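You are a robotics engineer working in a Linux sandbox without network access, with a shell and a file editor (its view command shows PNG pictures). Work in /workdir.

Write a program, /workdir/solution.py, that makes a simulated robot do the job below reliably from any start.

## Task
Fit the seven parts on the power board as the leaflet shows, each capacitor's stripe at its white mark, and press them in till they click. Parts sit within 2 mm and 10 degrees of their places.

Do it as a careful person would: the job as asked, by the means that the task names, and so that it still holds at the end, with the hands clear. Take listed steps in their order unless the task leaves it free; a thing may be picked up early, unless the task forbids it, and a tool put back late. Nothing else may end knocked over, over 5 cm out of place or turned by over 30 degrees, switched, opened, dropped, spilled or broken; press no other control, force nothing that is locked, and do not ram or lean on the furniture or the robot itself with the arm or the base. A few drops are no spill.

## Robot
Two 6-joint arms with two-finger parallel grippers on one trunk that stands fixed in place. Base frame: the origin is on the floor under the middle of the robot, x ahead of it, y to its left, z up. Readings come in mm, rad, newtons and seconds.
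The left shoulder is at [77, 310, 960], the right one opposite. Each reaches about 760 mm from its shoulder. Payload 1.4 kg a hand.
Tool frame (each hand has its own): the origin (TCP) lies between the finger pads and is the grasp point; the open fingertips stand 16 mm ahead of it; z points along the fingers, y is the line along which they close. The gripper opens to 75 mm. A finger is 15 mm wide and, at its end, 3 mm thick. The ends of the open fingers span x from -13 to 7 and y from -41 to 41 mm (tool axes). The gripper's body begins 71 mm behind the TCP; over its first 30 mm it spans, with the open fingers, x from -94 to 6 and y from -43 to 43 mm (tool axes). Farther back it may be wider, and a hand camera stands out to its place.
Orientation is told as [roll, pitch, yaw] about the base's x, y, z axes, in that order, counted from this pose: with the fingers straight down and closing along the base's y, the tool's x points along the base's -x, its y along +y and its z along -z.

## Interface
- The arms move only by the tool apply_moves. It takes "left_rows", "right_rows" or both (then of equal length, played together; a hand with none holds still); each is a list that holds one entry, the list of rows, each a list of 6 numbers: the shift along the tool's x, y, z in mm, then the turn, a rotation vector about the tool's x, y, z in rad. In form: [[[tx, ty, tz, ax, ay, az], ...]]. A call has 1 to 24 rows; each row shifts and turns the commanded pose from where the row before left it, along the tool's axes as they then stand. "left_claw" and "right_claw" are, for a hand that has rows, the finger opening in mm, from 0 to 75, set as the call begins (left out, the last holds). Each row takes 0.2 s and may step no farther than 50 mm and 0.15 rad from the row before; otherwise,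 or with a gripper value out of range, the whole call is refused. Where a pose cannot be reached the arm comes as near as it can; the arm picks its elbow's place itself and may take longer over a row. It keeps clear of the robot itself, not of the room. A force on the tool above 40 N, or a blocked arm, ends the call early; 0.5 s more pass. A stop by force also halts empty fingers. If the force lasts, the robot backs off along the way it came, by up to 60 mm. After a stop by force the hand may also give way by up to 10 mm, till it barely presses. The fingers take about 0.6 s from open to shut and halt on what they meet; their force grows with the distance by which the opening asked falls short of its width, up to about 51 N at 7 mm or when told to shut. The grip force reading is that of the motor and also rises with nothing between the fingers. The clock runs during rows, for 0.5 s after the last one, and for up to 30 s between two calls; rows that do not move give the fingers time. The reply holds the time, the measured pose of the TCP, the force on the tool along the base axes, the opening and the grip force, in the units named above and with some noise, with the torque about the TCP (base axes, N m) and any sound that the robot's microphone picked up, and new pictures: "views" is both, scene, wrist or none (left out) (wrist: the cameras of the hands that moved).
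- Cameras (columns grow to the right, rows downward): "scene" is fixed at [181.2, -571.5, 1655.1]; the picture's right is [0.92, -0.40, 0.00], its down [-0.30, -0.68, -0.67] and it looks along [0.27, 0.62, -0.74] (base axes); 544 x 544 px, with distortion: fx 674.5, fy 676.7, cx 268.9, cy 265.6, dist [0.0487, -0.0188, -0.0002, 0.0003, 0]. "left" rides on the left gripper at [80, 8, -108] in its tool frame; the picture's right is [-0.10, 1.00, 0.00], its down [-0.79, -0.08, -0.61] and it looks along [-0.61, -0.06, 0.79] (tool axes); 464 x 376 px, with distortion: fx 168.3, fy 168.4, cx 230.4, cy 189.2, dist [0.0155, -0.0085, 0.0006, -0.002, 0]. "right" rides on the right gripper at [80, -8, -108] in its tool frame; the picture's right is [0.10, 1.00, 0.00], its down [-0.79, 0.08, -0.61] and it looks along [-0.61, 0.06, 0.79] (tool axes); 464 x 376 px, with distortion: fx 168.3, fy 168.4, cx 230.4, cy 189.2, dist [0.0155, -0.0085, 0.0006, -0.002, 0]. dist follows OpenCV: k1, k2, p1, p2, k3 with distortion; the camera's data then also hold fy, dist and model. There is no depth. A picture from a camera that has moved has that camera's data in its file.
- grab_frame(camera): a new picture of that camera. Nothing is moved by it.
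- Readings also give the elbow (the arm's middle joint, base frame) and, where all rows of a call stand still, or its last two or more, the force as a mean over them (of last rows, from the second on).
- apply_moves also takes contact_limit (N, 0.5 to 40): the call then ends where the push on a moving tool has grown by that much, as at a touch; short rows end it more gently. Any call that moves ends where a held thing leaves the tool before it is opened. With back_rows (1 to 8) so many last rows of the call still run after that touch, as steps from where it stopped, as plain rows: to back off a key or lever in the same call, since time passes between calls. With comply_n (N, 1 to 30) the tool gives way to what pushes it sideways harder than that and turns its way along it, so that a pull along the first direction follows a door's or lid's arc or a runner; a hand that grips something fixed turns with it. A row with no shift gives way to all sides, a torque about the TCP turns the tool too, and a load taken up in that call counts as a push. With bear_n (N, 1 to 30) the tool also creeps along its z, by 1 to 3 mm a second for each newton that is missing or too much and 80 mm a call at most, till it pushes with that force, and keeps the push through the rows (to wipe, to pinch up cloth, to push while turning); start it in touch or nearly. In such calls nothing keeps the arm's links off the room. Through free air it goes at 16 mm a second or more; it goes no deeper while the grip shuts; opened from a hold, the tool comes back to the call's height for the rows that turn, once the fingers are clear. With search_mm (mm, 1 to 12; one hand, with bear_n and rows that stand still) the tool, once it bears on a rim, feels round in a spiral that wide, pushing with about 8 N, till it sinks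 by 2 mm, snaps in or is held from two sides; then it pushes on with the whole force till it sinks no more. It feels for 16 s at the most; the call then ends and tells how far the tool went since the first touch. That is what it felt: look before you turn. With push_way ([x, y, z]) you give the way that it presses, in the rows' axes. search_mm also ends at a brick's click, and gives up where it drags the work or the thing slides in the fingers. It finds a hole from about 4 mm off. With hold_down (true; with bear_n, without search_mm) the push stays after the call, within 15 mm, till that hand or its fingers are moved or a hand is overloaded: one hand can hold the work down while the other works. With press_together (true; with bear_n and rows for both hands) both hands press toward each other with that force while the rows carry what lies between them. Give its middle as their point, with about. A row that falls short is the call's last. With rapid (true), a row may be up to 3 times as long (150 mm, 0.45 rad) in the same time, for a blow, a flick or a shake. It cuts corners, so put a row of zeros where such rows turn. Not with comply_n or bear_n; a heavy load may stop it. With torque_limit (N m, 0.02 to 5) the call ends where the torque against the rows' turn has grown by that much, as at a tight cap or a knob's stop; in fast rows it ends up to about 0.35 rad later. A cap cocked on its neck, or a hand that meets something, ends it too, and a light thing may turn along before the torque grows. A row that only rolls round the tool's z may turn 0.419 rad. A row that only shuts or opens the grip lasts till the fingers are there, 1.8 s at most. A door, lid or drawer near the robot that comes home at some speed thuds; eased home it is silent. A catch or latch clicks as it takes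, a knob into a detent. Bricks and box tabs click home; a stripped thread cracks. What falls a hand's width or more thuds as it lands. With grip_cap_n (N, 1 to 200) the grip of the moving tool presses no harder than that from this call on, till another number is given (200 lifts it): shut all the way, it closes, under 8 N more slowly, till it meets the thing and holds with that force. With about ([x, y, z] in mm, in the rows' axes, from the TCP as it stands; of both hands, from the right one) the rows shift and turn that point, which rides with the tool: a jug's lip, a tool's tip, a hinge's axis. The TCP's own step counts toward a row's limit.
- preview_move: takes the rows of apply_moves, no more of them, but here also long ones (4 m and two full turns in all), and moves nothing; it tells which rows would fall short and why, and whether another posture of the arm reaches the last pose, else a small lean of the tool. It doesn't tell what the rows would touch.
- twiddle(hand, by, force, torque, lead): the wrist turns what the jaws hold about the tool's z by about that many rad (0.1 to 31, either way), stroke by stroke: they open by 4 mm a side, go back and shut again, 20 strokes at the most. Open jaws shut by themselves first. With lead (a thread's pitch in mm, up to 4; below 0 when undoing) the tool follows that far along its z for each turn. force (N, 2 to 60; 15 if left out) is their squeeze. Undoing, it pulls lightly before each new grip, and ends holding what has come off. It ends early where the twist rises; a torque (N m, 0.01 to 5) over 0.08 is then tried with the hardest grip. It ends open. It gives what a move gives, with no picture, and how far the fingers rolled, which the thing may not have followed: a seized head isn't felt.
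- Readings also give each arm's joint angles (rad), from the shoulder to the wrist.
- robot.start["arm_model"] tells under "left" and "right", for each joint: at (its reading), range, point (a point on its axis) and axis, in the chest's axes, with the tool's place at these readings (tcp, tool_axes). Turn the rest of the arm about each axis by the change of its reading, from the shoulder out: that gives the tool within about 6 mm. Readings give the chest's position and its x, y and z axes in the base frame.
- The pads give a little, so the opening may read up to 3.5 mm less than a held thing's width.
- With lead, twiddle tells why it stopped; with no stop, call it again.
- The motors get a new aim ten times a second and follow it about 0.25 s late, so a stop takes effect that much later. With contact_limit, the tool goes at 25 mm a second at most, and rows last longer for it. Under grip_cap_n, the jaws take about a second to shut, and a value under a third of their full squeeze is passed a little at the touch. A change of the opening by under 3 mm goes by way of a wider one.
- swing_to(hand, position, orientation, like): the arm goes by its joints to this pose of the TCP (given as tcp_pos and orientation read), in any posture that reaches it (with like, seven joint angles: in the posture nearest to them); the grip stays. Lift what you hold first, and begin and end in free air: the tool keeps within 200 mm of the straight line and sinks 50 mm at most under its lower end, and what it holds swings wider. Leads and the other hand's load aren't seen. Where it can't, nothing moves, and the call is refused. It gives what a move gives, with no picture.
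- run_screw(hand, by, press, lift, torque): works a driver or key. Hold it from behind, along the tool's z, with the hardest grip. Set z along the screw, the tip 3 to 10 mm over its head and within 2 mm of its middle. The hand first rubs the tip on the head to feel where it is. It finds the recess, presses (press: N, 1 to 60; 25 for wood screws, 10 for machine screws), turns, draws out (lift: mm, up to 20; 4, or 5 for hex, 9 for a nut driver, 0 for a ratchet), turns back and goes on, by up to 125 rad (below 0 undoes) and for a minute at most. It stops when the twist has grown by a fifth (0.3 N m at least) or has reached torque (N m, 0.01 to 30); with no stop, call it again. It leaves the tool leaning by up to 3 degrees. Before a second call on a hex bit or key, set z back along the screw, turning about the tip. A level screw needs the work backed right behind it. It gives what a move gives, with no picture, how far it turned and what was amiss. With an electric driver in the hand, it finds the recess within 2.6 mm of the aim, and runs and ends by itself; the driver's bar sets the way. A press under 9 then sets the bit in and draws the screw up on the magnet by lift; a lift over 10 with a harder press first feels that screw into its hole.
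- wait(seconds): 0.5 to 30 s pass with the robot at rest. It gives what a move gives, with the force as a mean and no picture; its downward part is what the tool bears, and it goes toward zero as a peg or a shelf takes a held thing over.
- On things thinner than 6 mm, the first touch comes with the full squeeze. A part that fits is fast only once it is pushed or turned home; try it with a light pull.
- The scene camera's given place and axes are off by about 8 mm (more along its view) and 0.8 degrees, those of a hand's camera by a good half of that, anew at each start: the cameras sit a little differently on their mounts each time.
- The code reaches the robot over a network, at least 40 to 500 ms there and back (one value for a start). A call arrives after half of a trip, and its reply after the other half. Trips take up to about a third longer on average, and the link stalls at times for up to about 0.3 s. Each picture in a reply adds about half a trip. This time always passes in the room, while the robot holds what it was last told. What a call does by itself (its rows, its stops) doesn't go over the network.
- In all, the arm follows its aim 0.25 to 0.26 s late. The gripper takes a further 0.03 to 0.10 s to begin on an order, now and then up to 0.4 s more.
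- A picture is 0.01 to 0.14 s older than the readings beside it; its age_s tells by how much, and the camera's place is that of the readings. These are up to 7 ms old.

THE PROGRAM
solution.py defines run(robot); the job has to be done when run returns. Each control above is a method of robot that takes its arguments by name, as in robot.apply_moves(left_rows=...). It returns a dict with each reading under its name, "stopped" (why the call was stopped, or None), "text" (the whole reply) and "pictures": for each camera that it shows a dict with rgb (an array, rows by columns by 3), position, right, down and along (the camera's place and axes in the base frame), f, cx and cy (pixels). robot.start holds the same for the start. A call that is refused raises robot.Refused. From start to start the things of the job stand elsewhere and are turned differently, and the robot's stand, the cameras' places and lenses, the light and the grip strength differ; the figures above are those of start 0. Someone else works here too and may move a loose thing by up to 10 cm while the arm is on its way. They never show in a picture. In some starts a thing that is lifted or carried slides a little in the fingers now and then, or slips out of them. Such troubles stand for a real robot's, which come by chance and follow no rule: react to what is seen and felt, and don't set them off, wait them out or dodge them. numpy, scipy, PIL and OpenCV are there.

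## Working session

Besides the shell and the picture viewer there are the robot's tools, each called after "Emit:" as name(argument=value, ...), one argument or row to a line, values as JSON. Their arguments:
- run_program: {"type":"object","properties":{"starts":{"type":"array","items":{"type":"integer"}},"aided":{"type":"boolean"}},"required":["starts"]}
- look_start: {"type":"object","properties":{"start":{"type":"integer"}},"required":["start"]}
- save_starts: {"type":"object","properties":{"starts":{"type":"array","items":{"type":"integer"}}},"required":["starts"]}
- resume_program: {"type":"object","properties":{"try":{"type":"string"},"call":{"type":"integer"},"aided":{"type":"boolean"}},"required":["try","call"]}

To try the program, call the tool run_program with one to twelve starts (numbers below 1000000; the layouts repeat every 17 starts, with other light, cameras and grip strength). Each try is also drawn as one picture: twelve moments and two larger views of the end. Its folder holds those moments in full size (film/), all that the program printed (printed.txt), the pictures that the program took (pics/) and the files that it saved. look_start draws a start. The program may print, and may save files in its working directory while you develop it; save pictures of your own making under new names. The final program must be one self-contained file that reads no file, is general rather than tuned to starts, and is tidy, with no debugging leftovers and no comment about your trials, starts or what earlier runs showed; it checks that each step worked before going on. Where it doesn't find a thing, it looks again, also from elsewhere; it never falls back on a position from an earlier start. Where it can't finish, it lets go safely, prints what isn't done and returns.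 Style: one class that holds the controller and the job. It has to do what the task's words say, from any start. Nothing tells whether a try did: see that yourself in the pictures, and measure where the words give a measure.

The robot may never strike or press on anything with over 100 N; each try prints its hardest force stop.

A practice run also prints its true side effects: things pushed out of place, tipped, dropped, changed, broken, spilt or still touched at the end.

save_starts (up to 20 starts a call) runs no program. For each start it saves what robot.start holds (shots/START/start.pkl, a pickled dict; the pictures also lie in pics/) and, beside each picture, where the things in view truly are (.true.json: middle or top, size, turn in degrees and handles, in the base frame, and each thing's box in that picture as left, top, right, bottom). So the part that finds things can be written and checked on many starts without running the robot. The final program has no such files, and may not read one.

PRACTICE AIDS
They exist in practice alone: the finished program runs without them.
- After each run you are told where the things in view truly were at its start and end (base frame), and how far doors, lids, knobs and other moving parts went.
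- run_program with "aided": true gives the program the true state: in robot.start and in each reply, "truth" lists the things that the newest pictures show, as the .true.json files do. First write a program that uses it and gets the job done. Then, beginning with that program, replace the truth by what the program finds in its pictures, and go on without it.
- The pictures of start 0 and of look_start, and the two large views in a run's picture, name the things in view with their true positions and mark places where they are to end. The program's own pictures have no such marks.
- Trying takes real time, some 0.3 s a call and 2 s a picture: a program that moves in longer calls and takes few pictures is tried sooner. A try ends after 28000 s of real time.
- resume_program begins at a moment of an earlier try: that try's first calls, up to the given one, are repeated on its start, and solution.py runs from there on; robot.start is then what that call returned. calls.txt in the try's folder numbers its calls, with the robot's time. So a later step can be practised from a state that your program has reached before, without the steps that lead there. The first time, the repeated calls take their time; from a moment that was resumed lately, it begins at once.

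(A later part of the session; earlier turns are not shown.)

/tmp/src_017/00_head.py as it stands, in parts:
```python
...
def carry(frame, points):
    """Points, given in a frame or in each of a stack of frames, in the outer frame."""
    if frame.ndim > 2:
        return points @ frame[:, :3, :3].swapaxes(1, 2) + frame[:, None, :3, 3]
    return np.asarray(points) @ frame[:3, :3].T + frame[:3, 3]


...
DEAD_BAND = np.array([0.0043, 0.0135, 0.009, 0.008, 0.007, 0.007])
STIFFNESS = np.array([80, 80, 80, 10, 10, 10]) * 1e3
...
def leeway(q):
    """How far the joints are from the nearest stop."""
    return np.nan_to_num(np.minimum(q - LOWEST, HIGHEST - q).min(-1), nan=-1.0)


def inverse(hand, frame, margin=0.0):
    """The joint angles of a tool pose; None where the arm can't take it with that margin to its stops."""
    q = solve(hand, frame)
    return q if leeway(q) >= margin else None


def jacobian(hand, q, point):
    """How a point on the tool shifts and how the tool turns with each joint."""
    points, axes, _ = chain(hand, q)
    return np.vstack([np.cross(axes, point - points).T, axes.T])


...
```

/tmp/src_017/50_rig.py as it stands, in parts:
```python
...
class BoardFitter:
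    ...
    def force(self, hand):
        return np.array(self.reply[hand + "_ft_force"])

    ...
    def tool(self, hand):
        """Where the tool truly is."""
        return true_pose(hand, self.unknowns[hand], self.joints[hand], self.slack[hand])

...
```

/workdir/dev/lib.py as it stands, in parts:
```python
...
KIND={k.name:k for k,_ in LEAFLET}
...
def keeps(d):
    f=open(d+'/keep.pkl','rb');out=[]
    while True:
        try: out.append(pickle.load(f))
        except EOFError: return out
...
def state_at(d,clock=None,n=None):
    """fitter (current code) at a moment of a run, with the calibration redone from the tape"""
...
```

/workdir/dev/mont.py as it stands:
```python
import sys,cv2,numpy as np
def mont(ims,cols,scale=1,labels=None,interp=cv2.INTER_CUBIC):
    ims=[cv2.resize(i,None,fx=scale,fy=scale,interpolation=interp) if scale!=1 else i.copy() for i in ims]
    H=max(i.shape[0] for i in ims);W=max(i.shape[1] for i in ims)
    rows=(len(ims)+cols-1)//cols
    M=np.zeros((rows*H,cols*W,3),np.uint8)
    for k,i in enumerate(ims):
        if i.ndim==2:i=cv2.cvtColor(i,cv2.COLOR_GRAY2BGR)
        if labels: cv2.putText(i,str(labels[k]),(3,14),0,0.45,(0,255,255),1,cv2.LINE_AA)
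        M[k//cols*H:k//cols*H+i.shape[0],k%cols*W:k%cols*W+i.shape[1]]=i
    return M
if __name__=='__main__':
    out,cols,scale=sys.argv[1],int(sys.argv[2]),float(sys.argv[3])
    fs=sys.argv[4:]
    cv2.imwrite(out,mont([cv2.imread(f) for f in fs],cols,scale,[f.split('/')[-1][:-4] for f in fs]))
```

```bash
cd /workdir; cat > /tmp/t3.py <<'E'
exec(open('/workdir/dev/lib.py').read())
np.set_printoptions(precision=1,suppress=True,linewidth=200)
def tell(s,clock):
    d='/workdir/runs/017_start%d'%s;f=state_at(d,clock+1);K=[k for k in keeps(d) if k[1]<=clock+1 and k[0]=='grip'][-1];f.unknowns,f.board=dict(K[2]),K[3];h=K[4];grip=K[7];kind=KIND[K[8]]
    q=f.joints[h];T=f.tool(h);tip=carry(T@grip,kind.tips.mean(0));J=jacobian(h,q,tip)[:3];B=f.board[:3,:3].T
    C=B@J@np.diag(1/STIFFNESS)@J.T@B.T;qc=inverse(h,f.command[h],-.3)
    print(s,clock,kind.name,h,'q',np.round(q,2).tolist(),'leeway %.2f'%leeway(q),'cmd leeway %.2f'%leeway(qc),'axis',np.round(T[:3,2],2).tolist());print('  C',C.round(1).tolist(),'cmd-q mrad',(qc-q)*1e3,'deadband mm',abs(B@J*DEAD_BAND).round(1).tolist())
    tau=(qc-q)*STIFFNESS;print('  torque Nm',(tau/1e3).round(2).tolist(),'ft',f.force(h))
for s,c in((1755,1056),(1755,1336),(1765,632),(1764,792),(1763,620),(1760,1008),(1754,922),(1752,245)): tell(s,c)
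E
OMP_NUM_THREADS=1 timeout 300 python3 /tmp/t3.py
```

```text
1755 1056 barrel jack left q [-0.93, 0.69, 1.58, 0.4, 0.45, 0.83] leeway 1.06 cmd leeway 1.07 axis [0.54, -0.02, -0.84]
  C [[9.5, 0.8, 2.5], [0.8, 6.6, 3.1], [2.5, 3.1, 4.4]] cmd-q mrad [ 12.9 -10.6  29.5 -11.2 -13.3  -9.5] deadband mm [[1.4, 1.9, 2.7, 1.7, 0.9, 0.4], [1.5, 1.3, 1.9, 1.2, 1.0, 0.2], [0.0, 6.2, 2.6, 0.5, 0.4, 0.1]]
  torque Nm [1.03, -0.85, 2.36, -0.11, -0.13, -0.09] ft [-0.8 -1.3  2.9]
1755 1336 barrel jack left q [-0.85, 0.85, 1.24, 0.74, 0.24, 0.83] leeway 0.77 cmd leeway 0.79 axis [0.31, -0.01, -0.95]
  C [[8.7, 1.1, 1.8], [1.1, 7.5, 2.0], [1.8, 2.0, 3.6]] cmd-q mrad [ 11.7 -17.8  44.3 -18.8  -1.7 -17.6] deadband mm [[1.4, 1.7, 2.3, 1.7, 0.9, 0.4], [1.5, 1.5, 2.0, 1.4, 1.0, 0.2], [0.0, 6.2, 2.4, 0.2, 0.1, 0.0]]
  torque Nm [0.94, -1.42, 3.54, -0.19, -0.02, -0.18] ft [ 0.8 -3.   3. ]
1765 632 barrel jack left q [-0.9, 0.77, 1.43, 0.6, 0.44, 0.93] leeway 0.91 cmd leeway 0.92 axis [0.52, 0.02, -0.86]
  C [[8.9, 0.9, 2.2], [0.9, 6.9, 2.9], [2.2, 2.9, 4.3]] cmd-q mrad [ -1.8  13.   26.6  -4.8 -12.8  11.1] deadband mm [[1.5, 1.8, 2.5, 1.7, 0.9, 0.4], [1.5, 1.4, 2.0, 1.3, 1.0, 0.0], [0.0, 6.4, 2.6, 0.4, 0.3, 0.0]]
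  torque Nm [-0.14, 1.04, 2.13, -0.05, -0.13, 0.11] ft [-0.2  1.  -0.7]
1764 792 small capacitor right q [0.62, 0.81, 1.31, 0.42, -0.08, -0.14] leeway 0.92 cmd leeway 0.88 axis [0.48, 0.24, -0.84]
  C [[8.3, -0.4, -2.7], [-0.4, 8.0, 4.0], [-2.7, 4.0, 5.7]] cmd-q mrad [ -7.1  31.9 -42.   49.8  16.3 -13.6] deadband mm [[1.9, 1.2, 1.8, 1.2, 1.1, 0.4], [1.3, 1.7, 2.5, 1.7, 0.8, 0.2], [0.0, 7.1, 3.0, 0.7, 0.1, 0.0]]
  torque Nm [-0.57, 2.55, -3.36, 0.5, 0.16, -0.14] ft [-1.1  0.   0.4]
1763 620 small capacitor right q [0.68, 0.59, 1.66, 0.83, -0.56, -1.44] leeway 0.59 cmd leeway 0.58 axis [0.33, -0.39, -0.86]
  C [[7.9, -2.0, -0.2], [-2.0, 7.7, 2.1], [-0.2, 2.1, 2.8]] cmd-q mrad [  5.   -1.7  20.2 -11.1  15.1 -13.2] deadband mm [[1.5, 1.4, 2.2, 1.4, 1.1, 0.3], [0.9, 1.7, 2.6, 1.7, 0.9, 0.2], [0.0, 5.1, 2.0, 0.0, 0.4, 0.0]]
  torque Nm [0.4, -0.14, 1.62, -0.11, 0.15, -0.13] ft [-0.5  0.9  0.6]
1760 1008 transformer left q [-0.46, 1.19, 0.74, 0.76, -0.73, -0.95] leeway 0.35 cmd leeway 0.33 axis [-0.01, -0.72, -0.69]
  C [[6.3, -1.0, 3.1], [-1.0, 8.8, 2.8], [3.1, 2.8, 6.9]] cmd-q mrad [  8.5  33.3 -22.3  27.6   3.4 -13.4] deadband mm [[2.1, 1.0, 1.1, 0.8, 1.0, 0.0], [1.5, 2.1, 2.2, 1.7, 0.8, 0.4], [0.0, 7.8, 3.0, 0.6, 0.6, 0.0]]
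  torque Nm [0.68, 2.66, -1.78, 0.28, 0.03, -0.13] ft [-3.4  1.3  1. ]
1754 922 transformer left q [-0.52, 0.94, 1.02, 0.94, 0.09, 0.51] leeway 0.57 cmd leeway 0.57 axis [0.24, 0.01, -0.97]
  C [[7.9, 0.9, 1.3], [0.9, 8.8, 2.1], [1.3, 2.1, 3.8]] cmd-q mrad [-5.3  7.8  1.2 -6.8  2.4  8.3] deadband mm [[1.9, 1.1, 1.4, 1.1, 1.2, 0.4], [1.1, 1.9, 2.5, 1.9, 0.7, 0.0], [0.0, 6.5, 2.4, 0.1, 0.0, 0.0]]
  torque Nm [-0.43, 0.63, 0.1, -0.07, 0.02, 0.08] ft [ 0.  -0.9  0. ]
1752 245 barrel jack right q [0.6, 0.68, 1.55, 0.93, 0.04, 0.94] leeway 0.58 cmd leeway 0.59 axis [-0.0, -0.0, -1.0]
  C [[6.6, -1.6, -0.1], [-1.6, 7.9, 1.1], [-0.1, 1.1, 2.4]] cmd-q mrad [ 5.7 20.1 -4.8 -1.7  0.1 -5.1] deadband mm [[1.5, 1.2, 1.8, 1.2, 1.1, 0.0], [0.8, 1.8, 2.7, 1.8, 0.7, 0.3], [0.0, 5.0, 1.8, 0.2, 0.2, 0.0]]
  torque Nm [0.45, 1.61, -0.38, -0.02, 0.0, -0.05] ft [-0.6 -0.4  0.9]
```

```bash
cd /workdir; ls; wc -l src/*; cat src/75_insert*
```

```text
dev
pics
runs
shots
solution.py
src
start0
   217 src/00_head.py
   173 src/10_cam.py
    80 src/20_hand.py
   159 src/30_parts.py
    90 src/35_grasp.py
   345 src/40_fit.py
   114 src/45_map.py
   267 src/50_rig.py
   162 src/60_plan.py
   435 src/65_survey.py
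   185 src/68_choose.py
   218 src/70_hold.py
   117 src/75_insert.py
    81 src/80_job.py
  2643 total
    # ------------------------------------------------------------ setting a part into the board

    def hidden_on_board(self, view):
        held = self.held[view.hand]
        return self.hidden_in(view, (), self.seated() + [(held.part.kind, self.tool(view.hand) @ held.grip)])

    def aim_at(self, hand, seat):
        """Holds the part just over its seat and looks. Gives the seat's pose as this hand's camera has it."""
        held = self.held[hand]
        self.straight(hand, shift(z=17) @ self.board @ seat @ inv(held.grip), views="wrist")
        view = self.look(hand)
        seen = self.sight_board(view, hidden=self.hidden_on_board(view))
        self.check_grip(hand, view)
        return (self.camera(view) @ inv(view.on_board) if seen else self.board) @ seat

    def check_stand(self, hand, aim):
        """Looks while the pins stand beside their holes. Gives by how much the arm missed its aim on the board."""
        held, view = self.held[hand], self.look(hand)
        seen = self.match_print(view, hidden=self.hidden_on_board(view))
        board = self.eye(hand) @ inv(seen.on_board) if seen else None
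        miss = (inv(board @ aim) @ held.grip)[:3, 3] * (1, 1, 0) if seen else np.zeros(3)
        before = held.grip  #DBG
        self.check_grip(hand, view, board)
        if seen: self.log("stand", held.part.kind.name, "before", deg6(twist_of(inv(board @ aim) @ before)), "after", deg6(twist_of(inv(board @ aim) @ held.grip)))  #DBG
        if seen: self.keep("stand", hand, [view], before, held.grip, held.part.kind.name, board @ aim)  #DBG
        return miss

    def feel_in(self, hand, seat, steps):
        """Lowers the pins onto the board, rubs them round in a spiral so that they drop into their holes, and presses."""
        rows, phase = [(0, 0, z, 0, (0, 0, 0)) for z in (12, 10.5, 9, 7.5, 6, 4.5, 3)], self.chance.uniform(0, 2 * math.pi)
        for k in range(steps):
            x, y, _ = rot_z(phase + k * 60 * DEG)[:, 0] * math.sin((k + 1) * math.pi / (steps + 1)) ** 0.7
            if steps > 20: x, y, _ = rot_z(phase + k * 66 * DEG)[:, 0] * np.interp(k, (0, 9, steps), (0.4, 1.3, 0.1))  #DBG
            rows.append((2.5 * x, 2.5 * y, 3, 4 * DEG * math.sin(1.37 * k + 0.7), (0.45 * x, 0.45 * y, -1.5)))
        rows += [(0, 0, 0, 0, (0, 0, -push)) for push in (3.5, 5)]
        play = self.unknowns[hand][12:18]
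        aims, commands, side = [self.joints[hand] + play * self.slack[hand]], [], np.zeros(6)
        for x, y, z, yaw, force in rows:
            tool = seat @ pose(rot_z(yaw), (x, y, z)) @ inv(self.held[hand].grip)
            aims.append(self.joints_near(hand, tool) + play * self.slack[hand])
            side = np.clip(side + (aims[-1] - aims[-2]) / 0.001, -1, 1)
            commands.append(self.pushing(hand, aims[-1], seat[:3, 3], seat[:3, :3] @ force) + (DEAD_BAND - play) * side)
        self.drive({hand: commands}, 0)
        self.log("  pressed", deg6(twist_of(inv(seat) @ self.tool(hand) @ self.held[hand].grip)), self.force(hand), self.heard)  #DBG

    def press(self, hand, point, forces):
        """Presses down at a point with these forces in turn, from where the arm stands."""
        q = self.joints[hand]
        self.drive({hand: [self.pushing(hand, q, point, -force * UP) for force in forces]}, 0)

    def clicked(self):
        """Tells whether the last thing heard is a part snapping in."""
        return bool(self.heard) and self.heard[-1] != "pop"

    def insert(self, hand, seat):
        held = self.held[hand]
        part = held.part
        self.travel(hand, self.joints_near(hand, shift(z=HOVER) @ self.board @ seat @ inv(held.grip)))
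        self.heard = []
        try:
            frame, lag = self.aim_at(hand, seat), np.zeros(3)
            for count in range(9):
                x, y, spin = max(count - 1, 0) * self.chance.normal(0, (0.2, 0.2, 0.5 * DEG))
                aside = pose(rot_z(spin), (x, y, 0))
                steps = 14
                steps = (14, 32)[(int(self.reply["clock"] * 10)) % 2]  #DBG
                self.log("CYCLE", part.kind.name, count, steps, aside[:3, 3], lag)  #DBG
                self.feel_in(hand, frame @ aside @ pose(None, -lag), steps)
                if not self.clicked() and (self.tool(hand) @ held.grip)[2, 3] < frame[2, 3] + 0.3:
                    self.press(hand, frame[:3, 3], (8, 11, 14))
                if self.clicked():
                    self.press(hand, frame[:3, 3], (4, 2.5))
                    if self.clicked():
                        return self.let_go(hand, seat)
                lag = np.clip(lag + 0.5 * self.check_stand(hand, seat @ aside), -3, 3)
            held.doubt, part.ways = 1.0, [Record(turn=turned, cost=0.0) for turned in [np.eye(4)] + part.kind.twins]
            self.shunned[hand].append(self.joints[hand])
            raise Mishap(f"the {part.kind.name} doesn't go into its holes")
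        except Mishap:
            self.lift(hand)
            raise

    def let_go(self, hand, seat):
        """Opens the fingers as far as there is room, and leaves the seated part."""
        held, tool = self.held[hand], self.tool(hand)[None]
        part, self.held[hand] = held.part, None
        gaps = {room: self.hand_gaps(hand, shift(z=4) @ tool, round(held.width + room))[0] for room in (RELEASE_ROOM, 12, 18)}
        part.pose, part.seated = self.board @ seat, True
        self.set_claw(hand, held.width + max(room for room, gap in gaps.items() if gap > min(gaps[RELEASE_ROOM] - 0.5, 4)))
        self.log("released", self.opening(hand), self.heard)  #DBG
        try:
            self.lift(hand)
        finally:
            part.fast = self.clicked()

    def press_home(self, part):
        """Presses on a seated part's top with the shut fingers."""
        top = np.r_[part.kind.tips.mean(0)[:2] * 0.5, part.kind.height]
        pokes = np.array([(tool_pose(top, yaw * DEG, pitch * DEG) @ shift(z=-TIP_Z), 0, 100, top)
                          for yaw in range(0, 360, 20) for pitch in (0, 15, 30)], GRASP)
        costs = {hand: self.grasp_costs(hand, part.pose, pokes, 0, HOVER * UP, part) for hand in SIDE}
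        hand = min(SIDE, key=lambda hand: costs[hand].min())
        if costs[hand].min() == np.inf:
            raise Mishap(f"no hand gets at the {part.kind.name}'s top")
        target = part.pose @ pokes["tool"][costs[hand].argmin()]
        self.claw[hand] = 0.0
        self.travel(hand, self.joints_near(hand, shift(z=30) @ target))
        lead = self.approach(hand, shift(z=9) @ target, 16 * UP)
        self.heard = []
        way = self.against_friction(hand, [self.joints_near(hand, shift(z=z) @ target) for z in (6, 3, 0)], lead)
        self.drive({hand: way + [self.pushing(hand, way[-1], target[:3, 3], -force * UP) for force in (3, 6, 9)]})
        self.lift(hand)
        part.fast = self.clicked()
        if not part.fast:
            self.shunned[hand].append(way[-1])
            raise Mishap(f"the {part.kind.name} doesn't click")
```

```bash
cd /workdir; cat src/70_hold* src/80_job*
```

```text
    # ------------------------------------------------------------ a part in the hand

    def hand_shot(self, hand, view, step=0.5):
        """A shot of the part that a hand holds, in that hand's tool frame."""
        held, other = self.held[hand], inv(view.other) @ self.eye(view.hand)
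        kind = held.part.kind
        shot = make_shot(view, self.eye(hand) if view.hand == hand else other, carry(held.grip, kind.middle),
                         kind.radius + 9, step)
        shot.cover = np.minimum(self.own_hand(view, shot.rays, 0.8, shot.turned),
                                finger_depth(shot.rays, other @ shot.turned, view.other_opening, 1.5))
        shot.slip = 0.1 if view.hand == hand else 2.5
        return shot

    def line_up(self, view):
        """Corrects where a view has the other hand, by the part that this holds."""
        held = self.held[OTHER[view.hand]]
        for reach in (6, 1.5):
            move = lined_up(held.part.kind, held.grip, self.hand_shot(OTHER[view.hand], view, 0.9), reach)
            view.other = view.other @ pose(None, move)

    def check_grip(self, hand, view, board=None):
        """Follows small shifts of a part in the fingers; after a larger one it has to be inspected anew.

        If its pins stand on the board, given in the tool's frame, that tells how far it is from the camera."""
        held, loose = self.held[hand], 1 if board is None else 2
        kind = held.part.kind
        prior = holding_prior(kind, held.anchor, 0.8 * loose, 0.015 * loose, 0.1)
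        fit = refine(kind, held.grip, [self.hand_shot(hand, view)],
                     prior if board is None else standing_prior(kind, prior, board), (1, 0.5, 0, 0))
        off = apart(kind, fit.pose, held.anchor)
        self.log("grip", hand, kind.name, deg6(off), "miss", fit.miss, fit.area, fit.cost, self.versus(kind, self.tool(hand) @ fit.pose))  #DBG
        self.keep("grip", hand, [view], held.anchor, fit.pose, kind.name)  #DBG
        held.grip = fit.pose
        if norm(off[:3]) > 2.5 * loose or abs(off[4]) > 3 * DEG * loose:
            held.doubt = 1.0
            raise Mishap(f"the {kind.name} has shifted in the fingers")

    def show(self, hand, side):
        """Turns a side of the held part, given in the tool's frame, to the other hand's camera. Gives both views."""
        held, other = self.held[hand], OTHER[hand]
        tools, costs = self.aloft_poses(hand)
        costs = (costs - 4 * tools[:, :3, :3] @ side @ unit((-0.3, -0.8 * SIDE[hand], 0.55))
                 + 0.4 * abs(self.rough_joints(hand, tools) - self.joints[hand]).max(1))
        for q in (self.joints_for(hand, tools[k]) for k in np.argsort(costs)[:30]):
            if q is not None and self.room_gap(self.stance(hand, q)) > 20:
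                self.travel(hand, q, views="wrist")
                break
        own, tool = self.look(hand), self.tool(hand)
        centre, facing = carry(tool @ held.grip, held.part.kind.middle), tool[:3, :3] @ side

        def cost(eye):
            way, radius = unit(eye - centre), held.part.kind.radius
            behind = centre - way * np.arange(radius + 12, 300, 8)[:, None]
            near_hand = hand_distance(carry(inv(tool), behind), hand, held.width) - radius
            near_fixture = min(box_distance(carry(box.back, behind), box.half).min() for box in self.fixtures.values())
            return (norm(eye - centre) / 70 - 4 * way @ facing + 1.5 * ramp(-near_hand.min(), -5, radius)
                    + 0.5 * ramp(-near_fixture, -40, 0))

        q = self.viewpoint(other, centre, cost, (95, 115, 145), (10, 25, 40, 55), held.part.kind.radius + 2)
        if q is None:
            self.shunned[hand].append(self.joints[hand])
            raise Mishap(f"the {other} hand's camera gets no view of the {held.part.kind.name}")
        self.travel(other, q, views="wrist")
        view = self.look(other)
        self.park(other)
        self.line_up(view)
        return [own, view]

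    def inspect(self, hand):
        """Shows the held part to the other hand's camera till it is sure how the part sits in the fingers."""
        held = self.held[hand]
        part, kind, seen = held.part, held.part.kind, [unit(self.eye(hand)[:3, 3])]
        for _ in range(4):
            ratings = ((SIDES @ np.transpose(seen)).max(1) + 0.6 * SIDES[:, 1] ** 2 + 4 * ramp(-SIDES[:, 2], 0.2, 0.8)
                       + 2 * kind.round * SIDES @ held.grip[:3, 1])
            views = self.show(hand, SIDES[ratings.argmin()])
            seen.append(unit((inv(views[1].other) @ self.eye(OTHER[hand]))[:3, 3] - carry(held.grip, kind.middle)))
            shots, fits = [self.hand_shot(hand, view) for view in views], []
            ways = part.ways + [Record(turn=twin, cost=SURE) for twin in kind.twins]
            for way, lean in itertools.product(ways, (0, -0.25, 0.25) if held.doubt >= 1 else [0]):
                anchor = held.grip @ way.turn
                hold = pinch_of(kind, anchor)
                if (way is ways[0] or not lean) and hold.width == held.width:
                    anchor = centred(kind, anchor)
                    prior = holding_prior(kind, anchor, 0.8 + 2 * held.doubt, 0.02 + 0.2 * held.doubt, 0.4)
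                    fits.append(refine(kind, nudged(kind, anchor, lean * np.eye(6)[4]), shots, prior, (2, 1, 0.5, 0, 0)))
                    fits[-1].cost += way.cost
            best = weigh(part, fits)
            self.log("inspect", kind.name, deg6(apart(kind, best.pose, held.grip)), "sd", deg6(np.sqrt(np.diag(best.spread))), "miss", best.miss, best.area, [int(fit.cost) for fit in fits], [int(way.cost) for way in part.ways], best.slips[1], self.versus(kind, self.tool(hand) @ best.pose))  #DBG
            self.keep("inspect", hand, views, held.grip, best.pose, kind.name)  #DBG
            held.grip = held.anchor = best.pose
            stripe_seen = not kind.round or best.pose[:3, 2] @ best.spread[3:, 3:] @ best.pose[:3, 2] < (3 * DEG) ** 2
            if stripe_seen and len(part.ways) == 1:
                break
        if not stripe_seen:
            raise Mishap(f"the {kind.name}'s stripe isn't to be seen")
        held.doubt = 0.0

    # ------------------------------------------------------------ taking and giving

    def confirm(self, part, views):
        """Checks in new views that a part still lies in its place. Gives its pose as they tell it."""
        kind, before = part.kind, part.pose
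        centre = carry(before, kind.middle)
        older = [view for view, _, _ in self.views_of(centre, part.views, 2)]
        shots = [self.table_shot(view, centre, kind.radius + 9, 0.65, part) for view in views[::-1] + older]
        for number, shot in enumerate(shots):
            shot.slip = 0.3 if number < len(views) else 2.0
        fits = [refine(kind, before @ way.turn, shots, lying_prior(kind, 0.02, 1.0), (2, 1, 0.5, 0, 0))
                for way in (part.ways if len(views) == 1 else part.ways[:1])]
        for fit, way in zip(fits, part.ways):
            fit.alone = compare(kind, pose(None, fit.slips[0]) @ fit.pose, shots[0], slopes=False)
            fit.cost = way.cost + EVIDENCE * fit.alone.cost
        best = weigh(part, fits) if len(views) == 1 else fits[0]
        self.log("confirm", kind.name, deg6(apart(kind, best.pose, before)), "miss", best.miss, best.alone.miss, best.alone.area, best.alone.cost, [int(way.cost) for way in part.ways], self.versus(kind, best.pose))  #DBG
        self.keep("confirm", views[0].hand, views[-1:], before, best.pose, kind.name)  #DBG
        if best.alone.area > 80 and best.alone.cost > -0.5 * best.alone.area:
            raise Moved(f"the {kind.name} isn't where it was")
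        part.pose = best.pose
        if norm(turn_of(followed(kind, np.eye(4), before, best.pose))) > 25 * DEG:
            raise Mishap(f"the {kind.name} lies otherwise than it seemed")
        if best.miss + best.alone.miss > 0.5 and part.doubted < 2:
            part.doubted += 1
            raise Mishap(f"it isn't clear how the {kind.name} lies")
        return best.pose

    def offered(self, hand, views):
        """The pose of the part that the other hand holds out, as this hand's new views tell it."""
        held = self.held[OTHER[hand]]
        kind = held.part.kind
        if len(views) == 1:
            self.line_up(views[0])
        else:
            views[-1].other = inv(self.tool(hand)) @ self.camera(views[0]) @ inv(self.eye(hand)) @ views[0].other
        shots = [self.hand_shot(OTHER[hand], view) for view in views]
        for shot in shots:
            shot.slip = 0.3
        trust = trusting(2.2, 2.2, 2.2, 0.015, 0.015, 0.015)
        fit = refine(kind, held.grip, shots, lambda frame: (apart(kind, frame, held.grip), trust), (1.5, 1, 0.5, 0, 0))
        self.log("offered", kind.name, deg6(apart(kind, fit.pose, held.grip)), "lined", twist_of(inv(self.tool(OTHER[hand])) @ self.tool(hand) @ views[-1].other)[:3], "sd", np.sqrt(np.diag(fit.spread))[:3], "miss", fit.miss, fit.area, fit.cost)  #DBG
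        self.keep("offered", OTHER[hand], views[-1:], held.grip, fit.pose, kind.name)  #DBG
        return self.tool(hand) @ views[-1].other @ fit.pose

    def close_on(self, hand, hold):
        """Shuts the fingers, gently at first. Tells whether they have the part by this pinch."""
        self.set_claw(hand, 0, 5, grip_cap_n=6)
        self.log("closing", hand, self.opening(hand), hold.width)  #DBG
        self.set_claw(hand, 0, 2, grip_cap_n=hold.force)
        self.log("closed", hand, self.opening(hand), hold.width, self.reply[hand + "_gripper_force"], self.force(hand))  #DBG
        return abs(self.opening(hand) + 1.0 - hold.width) < 2.0

    def take(self, part, hand, grasp, frame, locate):
        """Grips a part that is expected at frame; locate tells its pose from new views."""
        kind, target, lead, views = part.kind, frame @ grasp["tool"], 0.0, []
        hold = pinch_of(kind, inv(grasp["tool"]))
        self.claw[hand] = hold.width + APPROACH_ROOM
        self.travel(hand, self.joints_near(hand, target @ shift(z=-STAND_OFF)), views="wrist")
        try:
            for short in (13, 0):
                views.append(self.look(hand))
                seen = locate(views)
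                target, frame = followed(kind, target, frame, seen), seen
                lead = self.approach(hand, target @ shift(z=-short), -16 * target[:3, 2], lead, 2 if short else 3)
            if not self.close_on(hand, hold):
                self.shunned[hand].append(self.joints[hand])
                self.set_claw(hand, hold.width + APPROACH_ROOM)
                raise Mishap(f"the {hand} hand's fingers missed the {kind.name}")
        except Mishap:
            self.straight(hand, target @ shift(z=-STAND_OFF))
            raise
        grip = centred(kind, inv(self.tool(hand)) @ frame)
        self.held[hand] = Record(part=part, width=hold.width, grip=grip, anchor=grip, upward=frame[2, :3], doubt=0.0)

    def pick(self, part):
        options = {hand: self.pick_options(part, hand, part.pose) for hand in SIDE}
        plan = self.plan(part, options, True)
        if plan is None:
            self.forget([self.hand_for(part.pose[:3, 3])])
            raise Mishap(f"no hand gets at the {part.kind.name}")
        hand, kind = plan.hand, part.kind
        self.log("PICK", kind.name, hand, plan.cost, "seat" if plan.seat is not None else "pass" if plan.take is not None else "lay", options[hand][0][plan.number]["width"], options[hand][0][plan.number]["area"], (part.pose @ options[hand][0][plan.number]["tool"])[:3, 2])  #DBG
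        try:
            self.take(part, hand, options[hand][0][plan.number], part.pose, functools.partial(self.confirm, part))
        except Moved:
            self.forget([self.hand_for(part.pose[:3, 3])])
            raise
        except Mishap:
            part.pose, part.last_seen = None, carry(part.pose, kind.middle)
            raise
        upright, part.pose = part.pose[2, 2] > 0.99, None
        self.held[hand].doubt = 0.3 if not upright else 0.05 * (kind.round or len(part.ways) > 1)
        if ALWAYS: self.held[hand].doubt += 0.01  #DBG
        self.lift(hand, step=6.0)

    def hand_over(self, hand, plan):
        held, other = self.held[hand], OTHER[hand]
        self.travel(hand, plan.joints, views="wrist")
        self.check_grip(hand, self.look(hand))
        try:
            self.take(held.part, other, plan.take, self.tool(hand) @ held.grip, functools.partial(self.offered, other))
        except Mishap:
            self.shunned[hand].append(plan.joints)
            held.doubt = 0.3
            raise
        self.held[hand], self.held[other].doubt = None, 0.1
        self.set_claw(hand, held.width + RELEASE_ROOM)
        self.withdraw(hand)

    def lay_down(self, hand, frame):
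        held = self.held[hand]
        target = frame @ inv(held.grip)
        self.travel(hand, self.joints_near(hand, shift(z=HOVER) @ target))
        self.approach(hand, target, 16 * UP, self.approach(hand, shift(z=10) @ target, 16 * UP, tries=2), 1)
        self.held[hand], held.part.last_seen = None, carry(frame, held.part.kind.middle)
        held.part.laid_down += 1
        self.set_claw(hand, held.width + RELEASE_ROOM)
        self.lift(hand)

    # ------------------------------------------------------------ the job

    def prepare_job(self):
        self.chance = np.random.default_rng(0)
        self.grasps = {kind.name: grasps_of(kind) for kind in (JACK, CHOKE, SMALL_CAP, TRANSFORMER, HEAT_SINK, LARGE_CAP)}
        self.held = {hand: None for hand in SIDE}
        self.shunned = {hand: [] for hand in SIDE}
        self.parts = [Record(kind=kind, place=place, pose=None, last_seen=None, seated=False, fast=False,
                             laid_down=0, doubted=0, searches=0) for kind, place in LEAFLET]
        self.white = {hand: np.full(3, 255.0) for hand in SIDE}
        self.fixtures = dict(SURROUNDINGS)
        self.open_table = np.zeros((len(MAP_Y), len(MAP_X)), bool)
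        self.rest_joints = {hand: inverse(hand, tool_pose((265, 400 * side, 960), 0, 15 * DEG)) for hand, side in SIDE.items()}
        self.aloft = np.tile(np.eye(4), (12000, 1, 1))
        self.aloft[:, :3, :3] = Rotation.from_quat(self.chance.normal(size=(12000, 4))).as_matrix()
        self.aloft[:, :3, 3] = self.chance.uniform((300, -120, 855), (420, 120, 960), (12000, 3))

    def advance(self, part):
        """Takes a part one step on its way into the board."""
        hand = self.holder(part)
        if part.seated:
            self.press_home(part)
        elif hand is None and part.pose is None:
            self.find_again(part)
        elif hand is None:
            self.pick(part)
        elif self.held[hand].doubt:
            self.inspect(hand)
        else:
            plan = self.plan(part, {hand: (grasp_of(part.kind, self.held[hand].grip)[None], np.zeros(1))}, True)
            self.log("PLAN", part.kind.name, hand, plan.cost, "seat" if plan.seat is not None else ("pass", plan.take["width"], plan.take["area"], self.passing_costs(hand, grasp_of(part.kind, self.held[hand].grip), plan.take[None])) if plan.take is not None else "lay", grasp_of(part.kind, self.held[hand].grip)["area"])  #DBG
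            if plan.seat is not None:
                self.insert(hand, plan.seat)
            elif plan.take is not None:
                self.hand_over(hand, plan)
            else:
                self.lay_down(hand, self.best_laying(hand))

    def attempt(self, step, *arguments):
        """Tells whether a step worked, and prints why if it didn't."""
        try:
            step(*arguments)
        except (Mishap, self.robot.Refused) as mishap:
            print(f"Setback: {mishap}.")
            self.log("!!!", mishap)  #DBG
            return False
        return True

    def fit(self, part):
        self.shunned, setbacks = {hand: [] for hand in SIDE}, 0
        self.log("=====", part.kind.name, time.process_time())  #DBG
        for _ in range(40):
            setbacks += not self.attempt(self.advance, part)
            if part.fast or setbacks > SETBACKS or part.searches > 1 and part.pose is None and not self.holder(part):
                break
            if self.reply["clock"] > LIMIT: break  #DBG
        for hand in SIDE:
            if self.held[hand]:
                self.attempt(self.put_away, hand)

    def put_away(self, hand):
        frames, costs = self.laying_options(hand, on_pins=True)
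        if costs.min() == np.inf:
            raise Mishap(f"the {hand} hand can't lay its part down")
        self.lay_down(hand, frames[costs.argmin()])

    def run(self):
        if any(self.attempt(self.survey) for _ in range(2)):
            self.attempt(self.find_parts, list(SIDE))
            for part in self.parts:
                if self.reply["clock"] > LIMIT: break  #DBG
                if not any(self.held.values()):
                    self.fit(part)
            for hand in list(SIDE) * 2:
                self.attempt(self.park, hand)
        undone = [part.kind.name for part in self.parts if not part.fast]
        print("Not fitted: " + ", ".join(undone) + "." if undone else "All seven parts have clicked in.")


def run(robot):
    BoardFitter(robot).run()
```

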